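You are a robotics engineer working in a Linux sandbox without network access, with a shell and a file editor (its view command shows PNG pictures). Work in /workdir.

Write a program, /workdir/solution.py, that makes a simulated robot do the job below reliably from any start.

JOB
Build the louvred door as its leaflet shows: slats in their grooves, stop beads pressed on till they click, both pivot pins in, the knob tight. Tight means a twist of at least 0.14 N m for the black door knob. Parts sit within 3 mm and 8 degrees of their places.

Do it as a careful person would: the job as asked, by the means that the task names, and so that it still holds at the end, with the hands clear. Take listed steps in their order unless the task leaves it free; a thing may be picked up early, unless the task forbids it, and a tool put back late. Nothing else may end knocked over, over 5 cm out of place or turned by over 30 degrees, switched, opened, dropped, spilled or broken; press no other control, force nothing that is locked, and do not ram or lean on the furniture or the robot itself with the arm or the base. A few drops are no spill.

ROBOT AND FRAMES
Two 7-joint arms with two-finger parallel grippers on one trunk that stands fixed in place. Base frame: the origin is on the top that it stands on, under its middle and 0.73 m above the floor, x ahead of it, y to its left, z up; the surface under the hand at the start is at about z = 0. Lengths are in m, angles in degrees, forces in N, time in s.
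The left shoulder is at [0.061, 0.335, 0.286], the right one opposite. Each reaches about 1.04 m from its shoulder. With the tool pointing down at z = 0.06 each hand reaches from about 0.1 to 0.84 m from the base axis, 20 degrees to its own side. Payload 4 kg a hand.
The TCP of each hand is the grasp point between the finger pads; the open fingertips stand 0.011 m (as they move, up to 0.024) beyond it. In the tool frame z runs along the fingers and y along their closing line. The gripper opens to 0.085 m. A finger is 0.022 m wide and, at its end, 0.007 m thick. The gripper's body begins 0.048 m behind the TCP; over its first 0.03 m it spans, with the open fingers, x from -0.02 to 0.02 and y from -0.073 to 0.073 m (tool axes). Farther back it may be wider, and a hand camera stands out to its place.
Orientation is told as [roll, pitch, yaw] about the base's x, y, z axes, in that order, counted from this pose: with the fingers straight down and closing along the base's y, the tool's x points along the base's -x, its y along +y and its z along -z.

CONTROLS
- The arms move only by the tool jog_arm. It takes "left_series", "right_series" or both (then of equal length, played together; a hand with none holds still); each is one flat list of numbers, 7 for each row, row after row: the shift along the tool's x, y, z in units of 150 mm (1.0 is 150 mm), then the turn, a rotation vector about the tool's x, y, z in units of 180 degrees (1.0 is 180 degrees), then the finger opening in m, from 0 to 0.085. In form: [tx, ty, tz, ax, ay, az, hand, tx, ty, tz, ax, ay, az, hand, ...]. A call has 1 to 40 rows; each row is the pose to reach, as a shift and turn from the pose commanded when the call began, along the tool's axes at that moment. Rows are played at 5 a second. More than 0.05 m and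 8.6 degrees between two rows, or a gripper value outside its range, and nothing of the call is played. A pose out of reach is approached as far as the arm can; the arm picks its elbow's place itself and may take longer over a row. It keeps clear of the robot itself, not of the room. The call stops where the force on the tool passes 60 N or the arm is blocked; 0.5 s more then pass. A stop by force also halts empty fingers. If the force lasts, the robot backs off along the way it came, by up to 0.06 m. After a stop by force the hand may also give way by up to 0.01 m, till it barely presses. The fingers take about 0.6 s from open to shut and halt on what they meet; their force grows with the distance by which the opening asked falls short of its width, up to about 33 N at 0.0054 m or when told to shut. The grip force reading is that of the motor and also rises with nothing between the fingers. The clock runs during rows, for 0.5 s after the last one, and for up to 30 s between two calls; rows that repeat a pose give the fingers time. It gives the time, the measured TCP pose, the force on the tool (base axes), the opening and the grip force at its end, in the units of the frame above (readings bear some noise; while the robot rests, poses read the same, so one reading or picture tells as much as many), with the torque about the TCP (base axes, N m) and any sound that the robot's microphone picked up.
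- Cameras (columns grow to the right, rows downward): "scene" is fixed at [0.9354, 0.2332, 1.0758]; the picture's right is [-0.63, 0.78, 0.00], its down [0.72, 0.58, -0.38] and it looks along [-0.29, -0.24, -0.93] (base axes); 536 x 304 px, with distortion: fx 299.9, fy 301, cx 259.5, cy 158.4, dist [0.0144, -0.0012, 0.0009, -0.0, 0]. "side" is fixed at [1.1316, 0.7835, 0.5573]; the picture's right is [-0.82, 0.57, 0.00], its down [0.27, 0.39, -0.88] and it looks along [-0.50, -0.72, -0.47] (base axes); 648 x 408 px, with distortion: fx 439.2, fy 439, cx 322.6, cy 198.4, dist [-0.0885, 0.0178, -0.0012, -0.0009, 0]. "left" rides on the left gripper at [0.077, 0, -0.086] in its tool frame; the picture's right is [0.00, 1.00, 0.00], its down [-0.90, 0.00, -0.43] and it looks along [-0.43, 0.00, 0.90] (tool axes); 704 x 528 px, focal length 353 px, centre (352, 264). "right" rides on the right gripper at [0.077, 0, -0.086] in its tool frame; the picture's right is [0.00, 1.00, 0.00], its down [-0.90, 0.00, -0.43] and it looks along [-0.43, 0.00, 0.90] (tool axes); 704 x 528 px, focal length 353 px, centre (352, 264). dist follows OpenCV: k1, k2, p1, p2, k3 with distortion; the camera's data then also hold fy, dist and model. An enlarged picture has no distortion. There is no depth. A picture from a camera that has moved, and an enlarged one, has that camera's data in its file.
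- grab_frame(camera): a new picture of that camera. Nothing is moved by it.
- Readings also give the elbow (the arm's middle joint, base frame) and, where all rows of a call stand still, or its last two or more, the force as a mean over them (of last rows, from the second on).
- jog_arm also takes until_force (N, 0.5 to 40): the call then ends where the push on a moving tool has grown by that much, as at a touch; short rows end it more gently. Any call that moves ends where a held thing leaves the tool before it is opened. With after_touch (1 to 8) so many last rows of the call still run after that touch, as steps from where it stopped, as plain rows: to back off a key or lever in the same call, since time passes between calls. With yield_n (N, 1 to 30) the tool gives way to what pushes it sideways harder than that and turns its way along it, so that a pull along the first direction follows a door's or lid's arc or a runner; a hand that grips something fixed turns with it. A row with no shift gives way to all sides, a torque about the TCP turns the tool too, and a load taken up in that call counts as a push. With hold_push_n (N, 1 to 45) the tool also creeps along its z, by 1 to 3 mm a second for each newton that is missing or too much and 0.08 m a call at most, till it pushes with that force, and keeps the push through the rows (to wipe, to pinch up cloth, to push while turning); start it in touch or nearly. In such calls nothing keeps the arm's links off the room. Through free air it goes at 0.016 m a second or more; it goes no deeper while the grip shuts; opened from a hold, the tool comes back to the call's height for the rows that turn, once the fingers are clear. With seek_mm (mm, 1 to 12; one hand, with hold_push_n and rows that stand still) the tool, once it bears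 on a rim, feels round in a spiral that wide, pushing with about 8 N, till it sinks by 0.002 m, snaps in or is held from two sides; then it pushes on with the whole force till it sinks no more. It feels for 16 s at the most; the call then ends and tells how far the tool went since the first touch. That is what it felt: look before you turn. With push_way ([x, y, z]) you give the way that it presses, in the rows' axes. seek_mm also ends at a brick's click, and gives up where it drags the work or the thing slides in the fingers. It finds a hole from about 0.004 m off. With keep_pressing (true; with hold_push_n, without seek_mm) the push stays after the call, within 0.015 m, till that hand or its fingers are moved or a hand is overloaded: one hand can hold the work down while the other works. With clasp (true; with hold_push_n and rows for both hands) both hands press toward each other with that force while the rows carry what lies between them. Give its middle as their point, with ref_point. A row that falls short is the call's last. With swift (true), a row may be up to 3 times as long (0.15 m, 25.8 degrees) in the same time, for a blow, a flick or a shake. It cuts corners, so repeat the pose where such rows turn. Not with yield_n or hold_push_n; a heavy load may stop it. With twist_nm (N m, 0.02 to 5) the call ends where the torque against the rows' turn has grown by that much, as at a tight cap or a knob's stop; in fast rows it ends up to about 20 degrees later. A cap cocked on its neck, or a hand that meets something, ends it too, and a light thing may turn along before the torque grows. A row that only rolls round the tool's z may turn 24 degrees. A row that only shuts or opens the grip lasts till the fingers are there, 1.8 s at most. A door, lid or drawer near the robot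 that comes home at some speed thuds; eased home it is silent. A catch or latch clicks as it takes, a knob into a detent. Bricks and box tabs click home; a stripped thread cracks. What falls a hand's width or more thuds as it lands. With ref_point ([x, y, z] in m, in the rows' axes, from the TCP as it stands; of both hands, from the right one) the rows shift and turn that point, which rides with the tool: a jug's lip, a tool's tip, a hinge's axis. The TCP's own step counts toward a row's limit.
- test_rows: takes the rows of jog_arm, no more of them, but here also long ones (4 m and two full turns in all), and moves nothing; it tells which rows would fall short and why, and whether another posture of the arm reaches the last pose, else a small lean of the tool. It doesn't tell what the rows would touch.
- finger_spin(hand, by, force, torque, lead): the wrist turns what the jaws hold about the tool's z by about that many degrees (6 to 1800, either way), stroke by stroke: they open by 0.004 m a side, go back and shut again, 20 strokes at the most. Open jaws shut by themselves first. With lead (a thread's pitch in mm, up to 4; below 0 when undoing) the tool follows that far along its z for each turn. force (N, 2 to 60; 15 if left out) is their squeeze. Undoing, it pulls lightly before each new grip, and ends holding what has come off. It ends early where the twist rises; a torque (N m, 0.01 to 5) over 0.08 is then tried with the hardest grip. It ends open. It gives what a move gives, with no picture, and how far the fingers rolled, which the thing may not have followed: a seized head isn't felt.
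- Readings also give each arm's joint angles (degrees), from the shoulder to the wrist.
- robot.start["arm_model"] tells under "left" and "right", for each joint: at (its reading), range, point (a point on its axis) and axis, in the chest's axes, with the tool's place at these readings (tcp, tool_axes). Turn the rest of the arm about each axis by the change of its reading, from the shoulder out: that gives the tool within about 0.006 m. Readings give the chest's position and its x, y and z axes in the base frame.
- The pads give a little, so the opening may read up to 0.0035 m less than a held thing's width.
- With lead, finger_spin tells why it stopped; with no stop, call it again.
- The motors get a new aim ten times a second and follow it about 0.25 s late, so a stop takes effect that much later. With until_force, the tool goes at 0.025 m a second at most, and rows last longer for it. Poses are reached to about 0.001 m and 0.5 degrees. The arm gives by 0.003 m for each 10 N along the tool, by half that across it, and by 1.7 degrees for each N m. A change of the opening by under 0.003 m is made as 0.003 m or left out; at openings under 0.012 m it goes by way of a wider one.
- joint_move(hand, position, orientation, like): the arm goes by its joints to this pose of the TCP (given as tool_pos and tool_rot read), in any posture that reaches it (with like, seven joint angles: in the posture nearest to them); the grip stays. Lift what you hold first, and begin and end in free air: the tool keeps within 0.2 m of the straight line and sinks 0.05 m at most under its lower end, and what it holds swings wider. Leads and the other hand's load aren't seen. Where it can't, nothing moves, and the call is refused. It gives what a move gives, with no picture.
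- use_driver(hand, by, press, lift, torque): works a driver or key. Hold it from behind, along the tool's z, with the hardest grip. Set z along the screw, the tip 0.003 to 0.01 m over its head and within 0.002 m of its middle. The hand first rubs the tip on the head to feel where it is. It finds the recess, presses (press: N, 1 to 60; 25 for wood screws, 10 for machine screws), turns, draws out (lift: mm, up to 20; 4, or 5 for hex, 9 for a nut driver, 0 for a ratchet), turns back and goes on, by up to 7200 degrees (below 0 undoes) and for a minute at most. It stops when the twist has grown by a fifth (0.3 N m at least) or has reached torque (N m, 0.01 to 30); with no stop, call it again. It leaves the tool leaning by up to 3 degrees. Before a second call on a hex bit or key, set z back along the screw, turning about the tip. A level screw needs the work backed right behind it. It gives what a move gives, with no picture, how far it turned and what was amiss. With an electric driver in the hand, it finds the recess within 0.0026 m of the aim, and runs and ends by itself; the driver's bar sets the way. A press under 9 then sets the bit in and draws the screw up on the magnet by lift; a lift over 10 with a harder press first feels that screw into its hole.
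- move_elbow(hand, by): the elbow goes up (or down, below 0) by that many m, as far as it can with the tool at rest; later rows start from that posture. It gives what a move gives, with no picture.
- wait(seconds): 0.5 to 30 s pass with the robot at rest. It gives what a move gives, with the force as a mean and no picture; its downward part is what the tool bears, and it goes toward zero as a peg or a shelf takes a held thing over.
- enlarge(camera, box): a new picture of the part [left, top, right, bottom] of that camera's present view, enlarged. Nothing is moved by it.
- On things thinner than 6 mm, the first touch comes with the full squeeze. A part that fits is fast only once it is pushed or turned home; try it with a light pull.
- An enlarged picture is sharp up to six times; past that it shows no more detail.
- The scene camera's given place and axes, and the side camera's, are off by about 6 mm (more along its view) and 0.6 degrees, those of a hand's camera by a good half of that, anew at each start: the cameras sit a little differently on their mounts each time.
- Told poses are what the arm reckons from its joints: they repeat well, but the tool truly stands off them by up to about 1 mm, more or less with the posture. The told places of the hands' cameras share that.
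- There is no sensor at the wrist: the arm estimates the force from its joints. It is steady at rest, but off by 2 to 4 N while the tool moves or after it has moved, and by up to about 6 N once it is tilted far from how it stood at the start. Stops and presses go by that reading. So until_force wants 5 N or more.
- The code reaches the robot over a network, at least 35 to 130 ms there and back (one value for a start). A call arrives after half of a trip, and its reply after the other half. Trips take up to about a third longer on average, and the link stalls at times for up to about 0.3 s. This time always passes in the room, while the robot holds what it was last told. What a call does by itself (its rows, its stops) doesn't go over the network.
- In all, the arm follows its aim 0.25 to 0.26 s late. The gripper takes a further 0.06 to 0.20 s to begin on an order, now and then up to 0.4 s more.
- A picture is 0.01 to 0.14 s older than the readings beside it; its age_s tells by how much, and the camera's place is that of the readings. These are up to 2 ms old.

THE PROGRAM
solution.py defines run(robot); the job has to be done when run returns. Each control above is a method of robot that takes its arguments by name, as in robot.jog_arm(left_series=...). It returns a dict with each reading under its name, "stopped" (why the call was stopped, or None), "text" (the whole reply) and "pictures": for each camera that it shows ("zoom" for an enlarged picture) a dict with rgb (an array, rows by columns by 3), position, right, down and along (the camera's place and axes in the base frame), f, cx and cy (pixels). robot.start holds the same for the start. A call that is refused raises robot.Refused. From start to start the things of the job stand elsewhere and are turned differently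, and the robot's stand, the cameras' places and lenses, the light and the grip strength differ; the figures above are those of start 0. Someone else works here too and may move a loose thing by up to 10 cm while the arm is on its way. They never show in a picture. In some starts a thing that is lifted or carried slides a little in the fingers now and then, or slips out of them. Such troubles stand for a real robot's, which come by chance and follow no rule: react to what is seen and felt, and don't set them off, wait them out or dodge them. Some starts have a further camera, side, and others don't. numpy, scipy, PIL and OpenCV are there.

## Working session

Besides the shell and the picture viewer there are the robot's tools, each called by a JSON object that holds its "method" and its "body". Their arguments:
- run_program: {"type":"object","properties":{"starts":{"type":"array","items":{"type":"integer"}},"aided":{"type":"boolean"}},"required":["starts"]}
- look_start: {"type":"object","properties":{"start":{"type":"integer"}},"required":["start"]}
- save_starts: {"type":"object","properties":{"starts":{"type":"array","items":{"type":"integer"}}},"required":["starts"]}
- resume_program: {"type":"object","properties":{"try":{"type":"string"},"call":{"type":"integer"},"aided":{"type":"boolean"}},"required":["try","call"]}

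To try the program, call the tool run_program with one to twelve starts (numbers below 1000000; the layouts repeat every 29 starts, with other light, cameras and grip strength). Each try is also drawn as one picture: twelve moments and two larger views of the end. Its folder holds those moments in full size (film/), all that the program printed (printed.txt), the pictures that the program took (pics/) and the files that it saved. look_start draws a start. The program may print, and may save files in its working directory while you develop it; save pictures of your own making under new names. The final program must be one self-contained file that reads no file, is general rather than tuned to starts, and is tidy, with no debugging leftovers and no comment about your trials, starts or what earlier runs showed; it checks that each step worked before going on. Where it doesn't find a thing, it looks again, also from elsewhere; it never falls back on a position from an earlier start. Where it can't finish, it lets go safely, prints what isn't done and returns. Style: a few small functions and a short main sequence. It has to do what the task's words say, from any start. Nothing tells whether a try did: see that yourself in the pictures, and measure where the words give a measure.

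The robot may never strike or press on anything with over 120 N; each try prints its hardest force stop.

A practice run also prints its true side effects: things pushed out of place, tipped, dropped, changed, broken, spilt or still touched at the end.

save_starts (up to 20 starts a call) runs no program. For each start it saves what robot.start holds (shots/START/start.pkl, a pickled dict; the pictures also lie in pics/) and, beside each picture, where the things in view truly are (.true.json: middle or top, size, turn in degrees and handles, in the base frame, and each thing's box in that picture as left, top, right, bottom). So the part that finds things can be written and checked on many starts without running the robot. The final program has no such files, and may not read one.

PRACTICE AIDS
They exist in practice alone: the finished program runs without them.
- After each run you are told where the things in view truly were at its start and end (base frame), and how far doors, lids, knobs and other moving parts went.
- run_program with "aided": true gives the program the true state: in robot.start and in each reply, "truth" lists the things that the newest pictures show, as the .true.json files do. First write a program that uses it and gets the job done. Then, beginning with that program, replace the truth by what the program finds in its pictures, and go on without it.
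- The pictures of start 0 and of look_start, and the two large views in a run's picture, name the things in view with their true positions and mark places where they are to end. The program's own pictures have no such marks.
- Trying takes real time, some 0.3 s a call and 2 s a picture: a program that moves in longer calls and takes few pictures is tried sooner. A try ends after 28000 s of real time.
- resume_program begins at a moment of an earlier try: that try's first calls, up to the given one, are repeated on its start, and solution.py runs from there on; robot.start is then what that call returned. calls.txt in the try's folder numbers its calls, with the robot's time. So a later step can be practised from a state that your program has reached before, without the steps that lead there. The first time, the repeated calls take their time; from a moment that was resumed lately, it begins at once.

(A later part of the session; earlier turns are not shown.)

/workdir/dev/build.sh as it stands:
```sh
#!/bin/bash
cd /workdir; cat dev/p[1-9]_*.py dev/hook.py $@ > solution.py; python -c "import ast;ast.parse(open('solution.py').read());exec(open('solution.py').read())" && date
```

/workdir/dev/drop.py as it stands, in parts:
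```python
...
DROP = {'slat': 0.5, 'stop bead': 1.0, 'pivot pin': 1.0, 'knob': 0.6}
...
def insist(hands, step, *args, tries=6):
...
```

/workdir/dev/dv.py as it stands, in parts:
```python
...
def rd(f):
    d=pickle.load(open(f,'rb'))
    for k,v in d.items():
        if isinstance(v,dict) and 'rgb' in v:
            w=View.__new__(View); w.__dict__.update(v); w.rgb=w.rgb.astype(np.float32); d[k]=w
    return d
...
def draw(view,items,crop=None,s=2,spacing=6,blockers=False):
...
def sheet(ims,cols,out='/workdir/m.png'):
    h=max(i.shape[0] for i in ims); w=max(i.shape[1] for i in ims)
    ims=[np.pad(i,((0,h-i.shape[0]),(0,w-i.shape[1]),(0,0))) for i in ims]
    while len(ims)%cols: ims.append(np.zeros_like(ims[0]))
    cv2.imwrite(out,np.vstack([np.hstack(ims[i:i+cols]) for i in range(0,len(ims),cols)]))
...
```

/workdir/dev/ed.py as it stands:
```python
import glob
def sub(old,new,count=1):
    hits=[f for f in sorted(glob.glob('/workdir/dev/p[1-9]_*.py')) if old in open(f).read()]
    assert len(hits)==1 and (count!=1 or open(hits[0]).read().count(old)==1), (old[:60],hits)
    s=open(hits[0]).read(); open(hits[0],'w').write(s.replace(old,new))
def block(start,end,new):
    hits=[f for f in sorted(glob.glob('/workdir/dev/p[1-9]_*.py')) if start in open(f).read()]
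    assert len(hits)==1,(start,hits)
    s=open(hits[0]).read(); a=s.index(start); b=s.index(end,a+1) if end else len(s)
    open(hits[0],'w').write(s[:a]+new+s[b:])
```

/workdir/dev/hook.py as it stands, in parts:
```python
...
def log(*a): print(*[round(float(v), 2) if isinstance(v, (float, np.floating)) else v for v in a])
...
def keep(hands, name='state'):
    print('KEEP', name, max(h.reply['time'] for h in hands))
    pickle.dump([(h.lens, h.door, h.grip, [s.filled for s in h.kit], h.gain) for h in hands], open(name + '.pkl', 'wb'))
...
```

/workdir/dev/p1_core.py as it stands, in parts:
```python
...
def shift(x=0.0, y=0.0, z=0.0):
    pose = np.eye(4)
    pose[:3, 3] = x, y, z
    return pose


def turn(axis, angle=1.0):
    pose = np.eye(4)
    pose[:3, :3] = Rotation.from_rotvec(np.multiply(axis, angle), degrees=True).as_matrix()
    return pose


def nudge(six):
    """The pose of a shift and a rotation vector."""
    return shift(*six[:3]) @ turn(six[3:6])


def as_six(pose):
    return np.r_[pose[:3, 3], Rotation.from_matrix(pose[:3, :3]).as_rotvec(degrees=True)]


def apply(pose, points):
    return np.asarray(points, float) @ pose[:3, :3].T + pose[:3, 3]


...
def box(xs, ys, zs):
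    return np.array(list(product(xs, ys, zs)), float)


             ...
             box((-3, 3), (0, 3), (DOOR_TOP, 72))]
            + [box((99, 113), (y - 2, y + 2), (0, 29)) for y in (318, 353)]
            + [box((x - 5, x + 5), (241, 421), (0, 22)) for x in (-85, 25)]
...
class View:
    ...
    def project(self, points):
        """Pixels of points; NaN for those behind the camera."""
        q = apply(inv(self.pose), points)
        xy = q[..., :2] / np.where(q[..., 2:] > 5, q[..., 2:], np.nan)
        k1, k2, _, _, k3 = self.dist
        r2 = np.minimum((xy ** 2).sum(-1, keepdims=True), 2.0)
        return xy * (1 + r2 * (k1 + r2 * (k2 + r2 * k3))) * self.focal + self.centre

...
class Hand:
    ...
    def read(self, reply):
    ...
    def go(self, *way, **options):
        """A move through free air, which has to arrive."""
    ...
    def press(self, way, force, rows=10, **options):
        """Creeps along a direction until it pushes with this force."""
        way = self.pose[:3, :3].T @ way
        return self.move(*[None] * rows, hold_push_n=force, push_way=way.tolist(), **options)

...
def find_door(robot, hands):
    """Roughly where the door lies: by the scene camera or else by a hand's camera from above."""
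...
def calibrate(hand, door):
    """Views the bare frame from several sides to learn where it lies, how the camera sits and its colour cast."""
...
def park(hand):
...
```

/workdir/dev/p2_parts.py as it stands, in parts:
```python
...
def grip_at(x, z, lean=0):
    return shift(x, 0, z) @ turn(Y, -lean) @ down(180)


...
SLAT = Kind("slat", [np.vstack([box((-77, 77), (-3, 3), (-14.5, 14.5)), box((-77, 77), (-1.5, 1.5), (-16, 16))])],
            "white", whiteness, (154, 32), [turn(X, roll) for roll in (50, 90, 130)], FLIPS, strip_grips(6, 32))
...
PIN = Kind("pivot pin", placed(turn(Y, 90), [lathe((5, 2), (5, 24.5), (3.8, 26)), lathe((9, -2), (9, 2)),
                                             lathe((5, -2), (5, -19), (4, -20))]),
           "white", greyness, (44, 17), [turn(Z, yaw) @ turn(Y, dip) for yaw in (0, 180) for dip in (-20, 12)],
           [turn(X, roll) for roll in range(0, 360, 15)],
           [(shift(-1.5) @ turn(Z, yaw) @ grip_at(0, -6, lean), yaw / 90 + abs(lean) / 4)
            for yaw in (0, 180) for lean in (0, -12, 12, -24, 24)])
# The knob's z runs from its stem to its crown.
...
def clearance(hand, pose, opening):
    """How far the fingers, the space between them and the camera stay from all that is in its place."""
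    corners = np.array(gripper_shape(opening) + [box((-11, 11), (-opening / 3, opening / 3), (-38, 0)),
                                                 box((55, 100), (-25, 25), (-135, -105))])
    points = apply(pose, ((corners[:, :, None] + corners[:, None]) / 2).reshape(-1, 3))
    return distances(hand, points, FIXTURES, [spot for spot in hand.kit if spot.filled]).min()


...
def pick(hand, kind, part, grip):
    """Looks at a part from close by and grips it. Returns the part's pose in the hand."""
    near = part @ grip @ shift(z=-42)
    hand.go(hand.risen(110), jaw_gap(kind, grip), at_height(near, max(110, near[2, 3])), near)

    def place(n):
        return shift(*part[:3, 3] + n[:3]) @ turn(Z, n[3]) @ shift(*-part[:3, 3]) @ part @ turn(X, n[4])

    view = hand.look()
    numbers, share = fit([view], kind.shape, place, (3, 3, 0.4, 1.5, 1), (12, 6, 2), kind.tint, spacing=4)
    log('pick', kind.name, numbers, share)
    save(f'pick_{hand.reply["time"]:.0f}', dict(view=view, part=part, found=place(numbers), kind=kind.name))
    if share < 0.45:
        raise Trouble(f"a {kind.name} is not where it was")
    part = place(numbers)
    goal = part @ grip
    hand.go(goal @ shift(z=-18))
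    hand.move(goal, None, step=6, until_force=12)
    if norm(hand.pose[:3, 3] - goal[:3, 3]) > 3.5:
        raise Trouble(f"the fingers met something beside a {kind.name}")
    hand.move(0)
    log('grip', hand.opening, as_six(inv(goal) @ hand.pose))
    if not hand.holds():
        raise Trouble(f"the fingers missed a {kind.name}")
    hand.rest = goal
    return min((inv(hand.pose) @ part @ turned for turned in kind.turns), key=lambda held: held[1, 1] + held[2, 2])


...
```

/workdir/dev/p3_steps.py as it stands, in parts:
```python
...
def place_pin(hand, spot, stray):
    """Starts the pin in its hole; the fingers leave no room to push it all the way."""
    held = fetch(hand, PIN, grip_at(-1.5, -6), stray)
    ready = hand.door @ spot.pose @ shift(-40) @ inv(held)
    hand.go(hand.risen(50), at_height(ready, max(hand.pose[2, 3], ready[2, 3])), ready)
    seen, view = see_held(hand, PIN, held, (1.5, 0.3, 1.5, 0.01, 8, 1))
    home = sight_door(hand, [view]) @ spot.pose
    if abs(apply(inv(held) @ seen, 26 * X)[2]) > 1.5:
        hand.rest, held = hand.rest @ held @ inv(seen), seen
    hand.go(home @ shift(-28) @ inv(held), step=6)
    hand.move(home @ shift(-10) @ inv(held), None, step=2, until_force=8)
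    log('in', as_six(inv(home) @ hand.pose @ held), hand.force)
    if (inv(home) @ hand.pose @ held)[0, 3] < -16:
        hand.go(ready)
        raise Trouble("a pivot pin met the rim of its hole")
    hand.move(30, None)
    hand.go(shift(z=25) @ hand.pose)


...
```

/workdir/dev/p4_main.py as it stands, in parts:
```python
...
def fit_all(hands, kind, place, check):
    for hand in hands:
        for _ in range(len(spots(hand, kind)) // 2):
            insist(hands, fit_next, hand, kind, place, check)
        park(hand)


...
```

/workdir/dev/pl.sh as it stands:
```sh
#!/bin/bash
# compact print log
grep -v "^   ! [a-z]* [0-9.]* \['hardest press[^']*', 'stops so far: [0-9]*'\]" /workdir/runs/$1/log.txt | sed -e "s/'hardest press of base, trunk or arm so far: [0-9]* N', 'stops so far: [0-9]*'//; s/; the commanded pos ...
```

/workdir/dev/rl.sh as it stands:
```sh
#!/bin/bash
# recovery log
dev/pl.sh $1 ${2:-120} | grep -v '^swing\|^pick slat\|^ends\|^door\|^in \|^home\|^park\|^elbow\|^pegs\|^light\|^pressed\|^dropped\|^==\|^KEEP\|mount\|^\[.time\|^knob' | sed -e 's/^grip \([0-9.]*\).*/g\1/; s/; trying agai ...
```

```bash
cd /workdir
python - <<'E'
import sys; sys.path.insert(0,'dev')
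from ed import *
sub('''[(shift(-1.5) @ turn(Z, yaw) @ grip_at(0, -6, lean), yaw / 90 + abs(lean) / 4)
            for yaw in (0, 180) for lean in (0, -12, 12, -24, 24)])''','''[(shift(x) @ turn(Z, yaw) @ grip_at(0, z, lean), yaw / 90 + abs(lean) / 4 + abs(x + 1.5) / 2 + z + 6)
            for x, z, yaw, lean in product((-1.5, -8, -14), (-6, -2.5), (0, 180), (0, -12, 12, -24, 24))])''')
sub("26 * X)[2]) > 1.5:","26 * X)[2]) > 4:")
sub('''    if (inv(home) @ hand.pose @ held)[0, 3] < -16:
        hand.go(ready)''','''    if (inv(home) @ hand.pose @ held)[0, 3] < -14:
        hand.press(home[:3, 0], 7, 3, seek_mm=4)
        log('sought', as_six(inv(home) @ hand.pose @ held), hand.force)
    if (inv(home) @ hand.pose @ held)[0, 3] < -16:
        hand.go(ready)''')
E
cat > dev/sp.py <<'E'


def build(robot, hands):
    door = find_door(robot, hands)
    for hand in hands:
        calibrate(hand, door)
        park(hand)
    DROP['slat'] = 0.6
    fit_all(hands, SLAT, place_slat, check_slat)
    keep(hands, 'slats')
    knob = hands[0].door @ shift(170, 80)
    DROP['knob'] = 0
    insist(hands, clear_knob_away, hands, knob)
    fit_all(hands, PIN, place_pin, pin_gap)
    insist(hands, press_pins, hands, tries=2)
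E
dev/build.sh dev/drop.py dev/sp.py
```

```text
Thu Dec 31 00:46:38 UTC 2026
```

{"method": "run_program", "body": {"starts": [0,1,4,9]}}

```text
start 0: the program ran to its end; ended at 1027 s after 668 calls; force stops 0; side effects: none; picture: runs/025_start0/film.png
truly, at the start (base frame, m): white louvre slat middle [0.555, -0.196, 0.028], turned 180.0 degrees; white louvre slat middle [0.555, -0.226, 0.028], turned 180.0 degrees; white louvre slat middle [0.555, -0.256, 0.028], turned 180.0 degrees; white louvre slat middle [0.555, -0.286, 0.028], turned 180.0 degrees; white louvre slat middle [0.555, -0.316, 0.028], turned 180.0 degrees; white louvre slat middle [0.555, -0.346, 0.028], turned 180.0 degrees; white louvre slat middle [0.555, 0.316, 0.028], turned 180.0 degrees; white louvre slat middle [0.555, 0.346, 0.028], turned 180.0 degrees; white louvre slat middle [0.555, 0.376, 0.028], turned 180.0 degrees; white louvre slat middle [0.555, 0.406, 0.028], turned 180.0 degrees; white louvre slat middle [0.555, 0.436, 0.028], turned 180.0 degrees; white louvre slat middle [0.555, 0.466, 0.028], turned 180.0 degrees; pivot pin middle [0.691, -0.274, 0.029], turned 0.0 degrees; pivot pin middle [0.691, 0.394, 0.029], turned 180.0 degrees; green stop bead middle [0.765, -0.26, 0.025], turned 90.0 degrees; green stop bead middle [0.765, -0.065, 0.025], turned 90.0 degrees
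truly, at the end (base frame, m): white louvre slat middle [0.584, -0.096, 0.043], turned 90.0 degrees; white louvre slat middle [0.556, -0.201, 0.025], turned -90.0 degrees; white louvre slat middle [0.584, -0.048, 0.043], turned -90.0 degrees; white louvre slat middle [0.584, -0.024, 0.043], turned 90.0 degrees; white louvre slat middle [0.585, 0.0, 0.043], turned 90.0 degrees; white louvre slat middle [0.585, 0.024, 0.043], turned 90.0 degrees; white louvre slat middle [0.585, 0.096, 0.043], turned 90.0 degrees; white louvre slat middle [0.585, 0.12, 0.043], turned 90.0 degrees; white louvre slat middle [0.585, 0.144, 0.043], turned 90.0 degrees; white louvre slat middle [0.585, 0.168, 0.043], turned 90.0 degrees; white louvre slat middle [0.585, 0.192, 0.043], turned 90.0 degrees; white louvre slat middle [0.585, 0.216, 0.043], turned 90.0 degrees; pivot pin middle [0.693, -0.269, 0.025], turned 57.0 degrees; pivot pin middle [0.675, 0.279, 0.041], turned -152.0 degrees; green stop bead middle [0.765, -0.26, 0.025], turned 90.0 degrees; green stop bead middle [0.765, -0.065, 0.025], turned 90.0 degrees
GAVE UP the fingers missed a slat
GAVE UP the fingers met something beside a pivot pin
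GAVE UP a pivot pin is not in its hole
The door is built.

start 1: the program ran to its end; ended at 877 s after 556 calls; force stops 0; side effects: none; picture: runs/025_start1/film.png
truly, at the start (base frame, m): white louvre slat middle [0.505, -0.246, 0.028], turned -180.0 degrees; white louvre slat middle [0.505, -0.276, 0.028], turned -180.0 degrees; white louvre slat middle [0.505, -0.306, 0.028], turned -180.0 degrees; white louvre slat middle [0.505, -0.336, 0.028], turned -180.0 degrees; white louvre slat middle [0.505, -0.366, 0.028], turned -180.0 degrees; white louvre slat middle [0.505, -0.396, 0.028], turned -180.0 degrees; white louvre slat middle [0.505, 0.266, 0.028], turned -180.0 degrees; white louvre slat middle [0.505, 0.296, 0.028], turned -180.0 degrees; white louvre slat middle [0.505, 0.326, 0.028], turned -180.0 degrees; white louvre slat middle [0.505, 0.356, 0.028], turned -180.0 degrees; white louvre slat middle [0.505, 0.386, 0.028], turned -180.0 degrees; white louvre slat middle [0.505, 0.416, 0.028], turned -180.0 degrees; pivot pin middle [0.641, -0.324, 0.029], turned 0.0 degrees; pivot pin middle [0.641, 0.344, 0.029], turned 180.0 degrees; green stop bead middle [0.715, -0.31, 0.025], turned 90.0 degrees; green stop bead middle [0.715, -0.115, 0.025], turned 90.0 degrees
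truly, at the end (base frame, m): white louvre slat middle [0.536, -0.145, 0.043], turned 90.0 degrees; white louvre slat middle [0.536, -0.121, 0.043], turned 90.0 degrees; white louvre slat middle [0.537, -0.097, 0.043], turned 90.0 degrees; white louvre slat middle [0.536, -0.073, 0.043], turned 90.0 degrees; white louvre slat middle [0.535, -0.049, 0.043], turned 90.0 degrees; white louvre slat middle [0.536, -0.025, 0.043], turned 90.0 degrees; white louvre slat middle [0.535, 0.047, 0.043], turned 90.0 degrees; white louvre slat middle [0.536, 0.095, 0.043], turned -90.0 degrees; white louvre slat middle [0.535, 0.071, 0.043], turned 90.0 degrees; white louvre slat middle [0.535, 0.119, 0.043], turned 90.0 degrees; white louvre slat middle [0.535, 0.143, 0.043], turned 90.0 degrees; white louvre slat middle [0.535, 0.167, 0.043], turned 90.0 degrees; pivot pin middle [0.627, -0.196, 0.043], turned -179.0 degrees; pivot pin middle [0.625, 0.219, 0.043], turned 177.0 degrees; green stop bead middle [0.715, -0.31, 0.025], turned 90.0 degrees; green stop bead middle [0.715, -0.115, 0.025], turned 90.0 degrees
The door is built.

start 4: the program ran to its end; ended at 905 s after 561 calls; force stops 0; side effects: none; picture: runs/025_start4/film.png
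truly, at the start (base frame, m): white louvre slat middle [0.505, -0.146, 0.028], turned 180.0 degrees; white louvre slat middle [0.505, -0.176, 0.028], turned 180.0 degrees; white louvre slat middle [0.505, -0.206, 0.028], turned 180.0 degrees; white louvre slat middle [0.505, -0.236, 0.028], turned 180.0 degrees; white louvre slat middle [0.505, -0.266, 0.028], turned 180.0 degrees; white louvre slat middle [0.505, -0.296, 0.028], turned 180.0 degrees; white louvre slat middle [0.505, 0.366, 0.028], turned 180.0 degrees; white louvre slat middle [0.505, 0.396, 0.028], turned 180.0 degrees; white louvre slat middle [0.505, 0.426, 0.028], turned 180.0 degrees; white louvre slat middle [0.505, 0.456, 0.028], turned 180.0 degrees; white louvre slat middle [0.505, 0.486, 0.028], turned 180.0 degrees; white louvre slat middle [0.505, 0.516, 0.028], turned 180.0 degrees; pivot pin middle [0.641, -0.224, 0.029], turned 0.0 degrees; pivot pin middle [0.641, 0.444, 0.029], turned 180.0 degrees; green stop bead middle [0.715, -0.21, 0.025], turned 90.0 degrees; green stop bead middle [0.715, -0.015, 0.025], turned 90.0 degrees
truly, at the end (base frame, m): white louvre slat middle [0.535, -0.047, 0.043], turned 90.0 degrees; white louvre slat middle [0.536, -0.023, 0.043], turned 90.0 degrees; white louvre slat middle [0.536, 0.001, 0.043], turned 90.0 degrees; white louvre slat middle [0.536, 0.025, 0.043], turned 90.0 degrees; white louvre slat middle [0.535, 0.049, 0.043], turned 90.0 degrees; white louvre slat middle [0.536, 0.073, 0.043], turned 90.0 degrees; white louvre slat middle [0.535, 0.145, 0.043], turned 90.0 degrees; white louvre slat middle [0.534, 0.169, 0.043], turned 90.0 degrees; white louvre slat middle [0.534, 0.193, 0.043], turned 90.0 degrees; white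 louvre slat middle [0.535, 0.217, 0.043], turned 90.0 degrees; white louvre slat middle [0.534, 0.241, 0.043], turned 90.0 degrees; white louvre slat middle [0.534, 0.265, 0.043], turned 90.0 degrees; pivot pin middle [0.626, -0.098, 0.043], turned -180.0 degrees; pivot pin middle [0.624, 0.318, 0.043], turned -175.0 degrees; green stop bead middle [0.716, -0.21, 0.025], turned 90.0 degrees; green stop bead middle [0.715, -0.015, 0.025], turned 90.0 degrees
The door is built.

start 9: the program ran to its end; ended at 1054 s after 692 calls; force stops 0; side effects: none; picture: runs/025_start9/film.png
truly, at the start (base frame, m): white louvre slat middle [0.455, -0.346, 0.028], turned -180.0 degrees; white louvre slat middle [0.455, -0.376, 0.028], turned -180.0 degrees; white louvre slat middle [0.455, -0.406, 0.028], turned -180.0 degrees; white louvre slat middle [0.455, -0.436, 0.028], turned -180.0 degrees; white louvre slat middle [0.455, -0.466, 0.028], turned -180.0 degrees; white louvre slat middle [0.455, -0.496, 0.028], turned -180.0 degrees; white louvre slat middle [0.455, 0.166, 0.028], turned -180.0 degrees; white louvre slat middle [0.455, 0.196, 0.028], turned -180.0 degrees; white louvre slat middle [0.455, 0.226, 0.028], turned -180.0 degrees; white louvre slat middle [0.455, 0.256, 0.028], turned -180.0 degrees; white louvre slat middle [0.455, 0.286, 0.028], turned -180.0 degrees; white louvre slat middle [0.455, 0.316, 0.028], turned -180.0 degrees; pivot pin middle [0.591, -0.424, 0.029], turned 0.0 degrees; pivot pin middle [0.591, 0.244, 0.029], turned 180.0 degrees; green stop bead middle [0.665, -0.41, 0.025], turned 90.0 degrees; green stop bead middle [0.665, -0.215, 0.025], turned 90.0 degrees
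truly, at the end (base frame, m): white louvre slat middle [0.484, -0.221, 0.043], turned -90.0 degrees; white louvre slat middle [0.484, -0.245, 0.043], turned 90.0 degrees; white louvre slat middle [0.484, -0.197, 0.043], turned 90.0 degrees; white louvre slat middle [0.485, -0.173, 0.043], turned 90.0 degrees; white louvre slat middle [0.484, -0.149, 0.043], turned 90.0 degrees; white louvre slat middle [0.484, -0.125, 0.043], turned 90.0 degrees; white louvre slat middle [0.485, -0.053, 0.043], turned 90.0 degrees; white louvre slat middle [0.485, -0.029, 0.043], turned 90.0 degrees; white louvre slat middle [0.484, -0.005, 0.043], turned 90.0 degrees; white louvre slat middle [0.485, 0.019, 0.043], turned 90.0 degrees; white louvre slat middle [0.484, 0.043, 0.043], turned 90.0 degrees; white louvre slat middle [0.484, 0.067, 0.043], turned 90.0 degrees; pivot pin middle [0.574, -0.305, 0.042], turned -2.0 degrees; pivot pin middle [0.632, 0.265, 0.021], turned 0.0 degrees; green stop bead middle [0.665, -0.41, 0.025], turned 90.0 degrees; green stop bead middle [0.665, -0.215, 0.025], turned 90.0 degrees
GAVE UP a pivot pin is lost or cannot be gripped
GAVE UP a pivot pin is not in its hole
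The door is built.
```

```bash
cd /workdir; for s in 0 1 4 9; do echo "--- $s"; dev/rl.sh 025_start$s 110 | grep -v "^g[0-9.]* *$\|^lies\|held bead\|^pick bead\|^pick pin\|^pin \[\|^ !\|^taken\|^regrip\|^pushed" | sed -e 's/\(\.[0-9]\)[0-9]\([] ]\)/\1\2/g; s/^\(g[0-9.]* \)*//; s/slat 0 230//; s/DROPPED/D/' | cut -c1-80 | awk '/^D /{printf "%s ",$0;next}{print}' | head -60; done
```

```text
--- 0
D slat 59 8  [-29.6 247.7 37.5 0.4 -0.1 -0.7] 0.98
D slat 51 6  [-29.9 341.4 36.5 -0.8 0.0 0.3] 0.98
D slat 74 6  [-30.2 372.5 36.3 -1.0 -0.2 -0.7] 1.0
D slat 40 13  [-29.4 392.0 37.3 -0.5 0.3 0.2] 1.0
D slat 58 1  [ -30.1 -297.1 25.3 93.4 -0.0 -0.1 ] 0.83
a slat caught on its grooves
 [ -30.4 -309.6 32.2 94.8 0.1 0.6] 0.99
the fingers missed a slat
 [ -29.2 -287.6 32.1 115.6 1.3 2.0] 0.97
GAVE UP the fingers missed a slat
 [ -29.4 -273.8 31.8 95.4 0.7 0.9] 0.88
taken 6.1 [1.9 0.6 2.5]
D slat 41 12  [ -28.3 -364.9 36.9 0.9 -0.1 -0.1] 0.99
knob 170.0 80.0 [272.7 -23.9 14.0 178.9 -4.4 1.3] 0.91
D pin 58 0 pin 100 300 [104.7 333.6 28.8 0.2 0.2 -91.3] 0.86
held pin [ 0.1 0.4 0.1 0. -0.6 0.3] 0.8 17.6
D pin 46 6 pin 100 300 [ 108.8 -331.3 24.0 19.2 -19.2 106.3] 0.83
the fingers met something beside a pin
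pin 100 300 [ 108.9 -331.2 25.2 20.2 -20.2 105.9] 0.87
the fingers met something beside a pin
pin 100 300 [ 108.9 -331.2 23.9 19.5 -19.5 105.9] 0.84
GAVE UP the fingers met something beside a pin
a pin is not in its hole
GAVE UP a pin is not in its hole
The door is built.
--- 1
D slat 45 0  [-31.2 255.9 28.5 0.0 0.1 0.0] 0.95
D slat 68 7  [-30.2 297.3 24.5 83.8 -0.4 0.2] 0.82
 [-30.1 297.3 25.6 89.7 0.0 0.1] 0.99
taken 6.0 [-0.6 0.4 2.6]
D slat 43 9  [-28.5 337.9 38.0 -0.5 0.0 0.1] 1.0
D slat 74 8  [-31.0 399.0 37.2 -0.6 0.3 -0.0] 0.99
D slat 62 0  [ -31.5 -257.2 29.1 6.4 -0.0 -0. ] 0.85
D slat 57 0  [ -30.3 -345.8 28.1 0.3 -0.0 0.1] 0.94
knob 170.0 80.0 [187.9 -7.4 26.5 -1.0 -0.0 51.3] 0.91
D pin 73 3 pin 100 300 [ 99.9 334.7 32.0 4.8 4.8 -74.4] 0.88
held pin [-0.6 0.5 -0.7 -0. -0.1 -2.3] 0.8 17.7
D pin 41 3 pin 100 300 [ 104.8 -336.5 28.5 5.1 -1.9 88.9] 0.79
held pin [ 0.1 -0.2 -0.1 -0. -2.0 0.5] 0.6 17.9
The door is built.
--- 4
D slat 41 6  [-30.5 277.0 38.0 0.0 0.0 -0.5] 1.0
D slat 53 6  [-31.1 340.7 37.4 -0.8 0. -0.1] 0.99
D slat 62 1  [-28.3 405.6 29.5 -0.1 -0.3 -0.2] 0.94
D slat 55 8  [ -28.4 -277.8 39.4 0.1 0.3 0.2 ] 0.96
D slat 52 0  [ -30.0 -375.8 29.7 0.6 0.0 0.3] 0.92
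D slat 57 6  [ -30.0 -376.7 30.2 93.1 0.0 0.6] 0.96
the fingers missed a slat
 [ -30.9 -369.1 28.6 92.4 1.3 1.1 ] 0.95
taken 6.5 [-4. 3.5 2.3]
knob 170.0 80.0 [175.1 -0.3 26.4 -3.4 -1.5 78.6] 0.93
D pin 56 2 pin 100 300 [104.4 334.6 29.5 0.3 0.3 -90.0] 0.76
held pin [ 0.7 0.1 1.1 0. -1.7 0.2] 0.7 17.7
D pin 41 3 pin 100 300 [ 104.3 -334.0 29.6 4.9 -4.9 91.2] 0.73
held pin [ 0.2 -0.5 0.3 0. -1.9 -1.5] 0.7 17.7
The door is built.
--- 9
D slat 47 7  [-29.6 249.8 38.1 0.3 0.0 -0.7] 0.99
D slat 42 8  [-30.4 307.2 38.9 -1.3 -0.0 0.4] 1.0
D slat 44 8  [-27.7 366.9 39.6 -1.5 0.2 -0.0] 1.0
a slat slid in the fingers
 [-28.8 255.9 28.4 -0.0 -0.1 -0.1] 0.97
 ! left 332.9 ['stopped in row 3 (left hand): the held thing left the tool] [ 0.
D slat 54 7  [-34.2 405.5 28.7 -1.0 -0.0 -0.0] 0.93
a slat slid in the fingers
 [-33.2 405.9 28.3 -1.2 0.1 -0.1] 0.93
D slat 57 4  [ -29.9 -267.8 25.7 95.8 0.0 0.0] 0.71
a slat caught on its grooves
 [ -30.2 -289.7 38.8 0.8 -0.0 -0.1] 0.93
 [ -29.7 -267.6 26.0 93.0 0.1 0.2] 0.94
taken 6.1 [ 0.2 0.1 -1.5]
D slat 48 6  [ -40.7 -346.4 28.1 0.2 -0.1 0.0] 0.93
knob 170.0 80.0 [231.4 -47.3 14.2 -0.8 2.3 -8.5] 0.8
D pin 60 14 pin 100 300 [146.3 357.8 21.6 8.3 7.9 -87.2 ] 0.88
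a pin is lost or cannot be gripped
pin 100 300 [146.5 357.9 21.6 5.8 9.0 -87.5] 0.81
a pin is lost or cannot be gripped
pin 100 300 [146.3 357.7 23.0 10.5 5.9 -87.5] 0.8
GAVE UP a pin is lost or cannot be gripped
D pin 72 1 pin 100 300 [ 109.5 -336.7 32.4 -5.3 7.1 103.5] 0.8
held pin [-1.3 0.2 -0.9 0. -6.7 -0.6] 0.6 17.9
a pin is not in its hole
GAVE UP a pin is not in its hole
The door is built.
```

```bash
cd /workdir; grep -n -A22 "DROPPED slat 58 1" runs/025_start0/log.txt | grep -v "swing\|park" | cut -c1-120 | head -14;  grep -A62 "DROPPED slat 58 1" runs/025_start0/log.txt | grep -v "swing\|park\|^door\|^elbow" | cut -c1-120 | tail -22; ls runs/025_start0/search* runs/025_start4/search* | tr '\n' ' ' | sed 's#runs/025_##g'
```

```text
139:DROPPED slat 58 1
140-dropped; trying again
145-== fit_next ['right', 'slat', '', ''] 367.4
147-elbow [2.2, 39.6, -27.8, 71.1, 18.1, 73.4, 60.3] [5.0, 38.6, -22.1, 71.2, 14.3, 72.7, 62.9] 380.9
151-door [-0.74  0.19  0.1   0.   -0.02  0.08] 0.94
152-search slat 0 230 [ -30.16 -297.15   25.3    93.49   -0.08   -0.1 ] 0.83
153-pick slat [-0.18 -3.7   0.44  0.07 -1.27] 0.99
154-grip 6.1 [ 0.46 -2.73 -0.17  0.33  0.1   0.33]
155-ends [0.25 0.  ]
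156-door [-0.67  0.38  0.2   0.   -0.01  0.15] 1.0
157-in [-0.2   3.02  0.76 -0.33 -0.23  0.11] [ 0.8 -3.3  5.4]
158-ends [ 2.5  -2.75]
159-a slat caught on its grooves; trying again
DROPPED slat 58 1
dropped; trying again
== fit_next ['right', 'slat', '', ''] 367.4
search slat 0 230 [ -30.16 -297.15   25.3    93.49   -0.08   -0.1 ] 0.83
pick slat [-0.18 -3.7   0.44  0.07 -1.27] 0.99
grip 6.1 [ 0.46 -2.73 -0.17  0.33  0.1   0.33]
ends [0.25 0.  ]
in [-0.2   3.02  0.76 -0.33 -0.23  0.11] [ 0.8 -3.3  5.4]
ends [ 2.5  -2.75]
a slat caught on its grooves; trying again
   ! right 419.0 ["stopped in row 6 (right hand): the force on the tool changed by as much as was asked; the commanded p
== fit_next ['right', 'slat', '', ''] 425.2
search slat 0 230 [ -30.4  -309.6    32.27   94.84    0.19    0.64] 0.99
pick slat [ 0.38 -0.14 -0.54  0.05 -1.46] 0.83
grip 0.0 [ 0.71 -0.07 -0.11  0.02  0.1   0.05]
the fingers missed a slat; trying again
== fit_next ['right', 'slat', '', ''] 467.0
search slat 0 230 [ -29.25 -287.64   32.11  115.65    1.36    2.09] 0.97
pick slat [-0.1  -0.04 -1.14 -0.1  -1.41] 0.94
grip 0.0 [ 0.36  0.19 -0.09 -0.04 -0.04  0.34]
GAVE UP the fingers missed a slat
== fit_next ['right', 'slat', '', ''] 508.4
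start0/search_106.pkl start0/search_195.pkl start0/search_251.pkl start0/search_308.pkl start0/search_387.pkl start0/search_446.pkl start0/search_485.pkl start0/search_526.pkl start0/search_664.pkl start0/search_728.pkl start0/search_790.pkl start0/search_859.pkl start0/search_903.pkl start0/search_944.pkl start4/search_128.pkl start4/search_205.pkl start4/search_282.pkl start4/search_359.pkl start4/search_454.pkl start4/search_515.pkl start4/search_559.pkl start4/search_675.pkl start4/search_743.pkl start4/search_821.pkl 
```

```bash
cd /workdir; cat > dev/t18.py <<'E'
exec(open('/workdir/dev/dv.py').read())
ims=[]
for f,six in (('025_start0/search_446',[-30.4,-309.6,32.27,94.84,0.19,0.64]),('025_start0/search_485',[-29.25,-287.64,32.11,115.65,1.36,2.09]),('025_start4/search_515',[-30.0,-376.7,30.2,93.1,0.0,0.6])):
    d=rd(f'/workdir/runs/{f}.pkl'); p=d['door']@nudge(six)
    for i in range(3):
        v=d[str(i)]; u=v.project(p[:3,3]); 
        ims.append(draw(v,[(SLAT.shape,p)],crop=(max(0,u[0]-130),max(0,u[1]-115),u[0]+130,u[1]+115),s=1.6,spacing=14))
sheet(ims,3)
E
python dev/t18.py; grep -A12 "376.7" runs/025_start4/log.txt | grep "^pick\|^grip"
```

```text
pick slat [-0.51 -1.86 -2.86 -0.36  0.71] 0.92
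grip 0.0 [ 1.79  1.33 -5.57 -0.17  0.32 -0.12]
```

View /workdir/m.png

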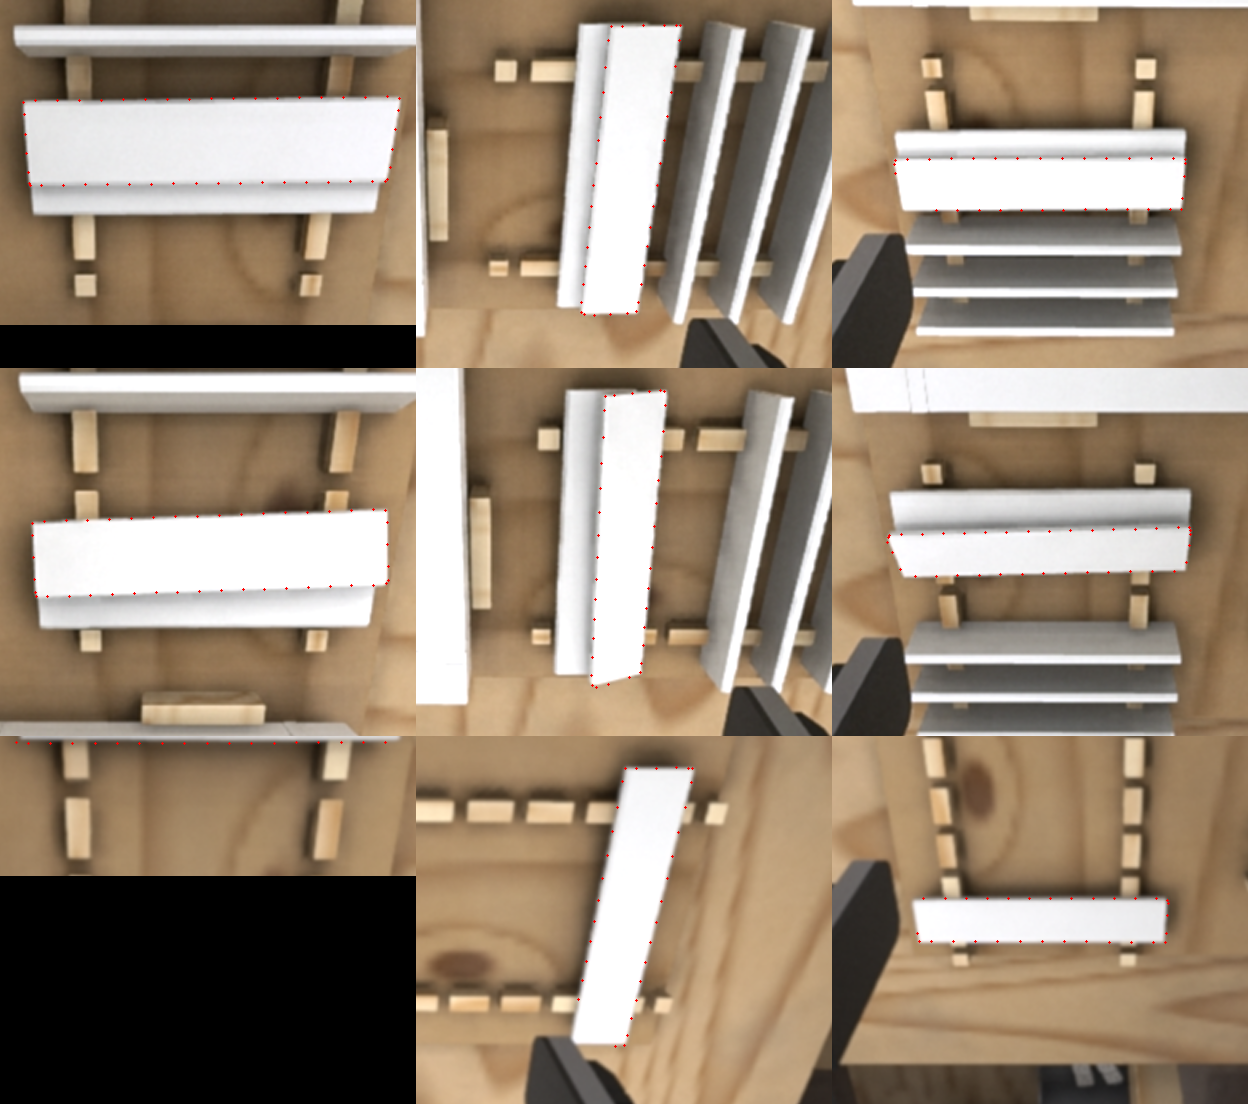

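```bash
cd /workdir
python - <<'E'
import sys; sys.path.insert(0,'dev')
from ed import *
sub('''    hand.rest = goal
    return min((inv(hand.pose) @ part @ turned for turned in kind.turns), key=lambda held: held[1, 1] + held[2, 2])''',
'''    hand.rest = hand.pose
    held = min((inv(hand.pose) @ part @ turned for turned in kind.turns), key=lambda held: held[1, 1] + held[2, 2])
    return shift(y=-held[1, 3]) @ held''')
sub('''grips it. Returns the part's pose in the hand."""''','''grips it. Returns the part's pose in the hand, centred by the jaws."""''')
sub("box((99, 113), (y - 2, y + 2), (0, 29))","box((97, 115), (y - 2, y + 2), (0, 29))")
sub('''    points = apply(pose, ((corners[:, :, None] + corners[:, None]) / 2).reshape(-1, 3))
''','''    between = [w * corners[:, :, None] + (1 - w) * corners[:, None] for w in (0.17, 0.33, 0.5)]
    points = apply(pose, np.reshape(between, (-1, 3)))
''')
E
grep -h "^grip" runs/022_start*/printed.txt | tr -d '[]' | awk '$2>5 && $2<7 {n++; s+=$4; q+=$4*$4} END {print n, s/n, sqrt(q/n)}'; dev/build.sh
```

```text
78 0.0152564 0.42664
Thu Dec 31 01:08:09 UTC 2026
```

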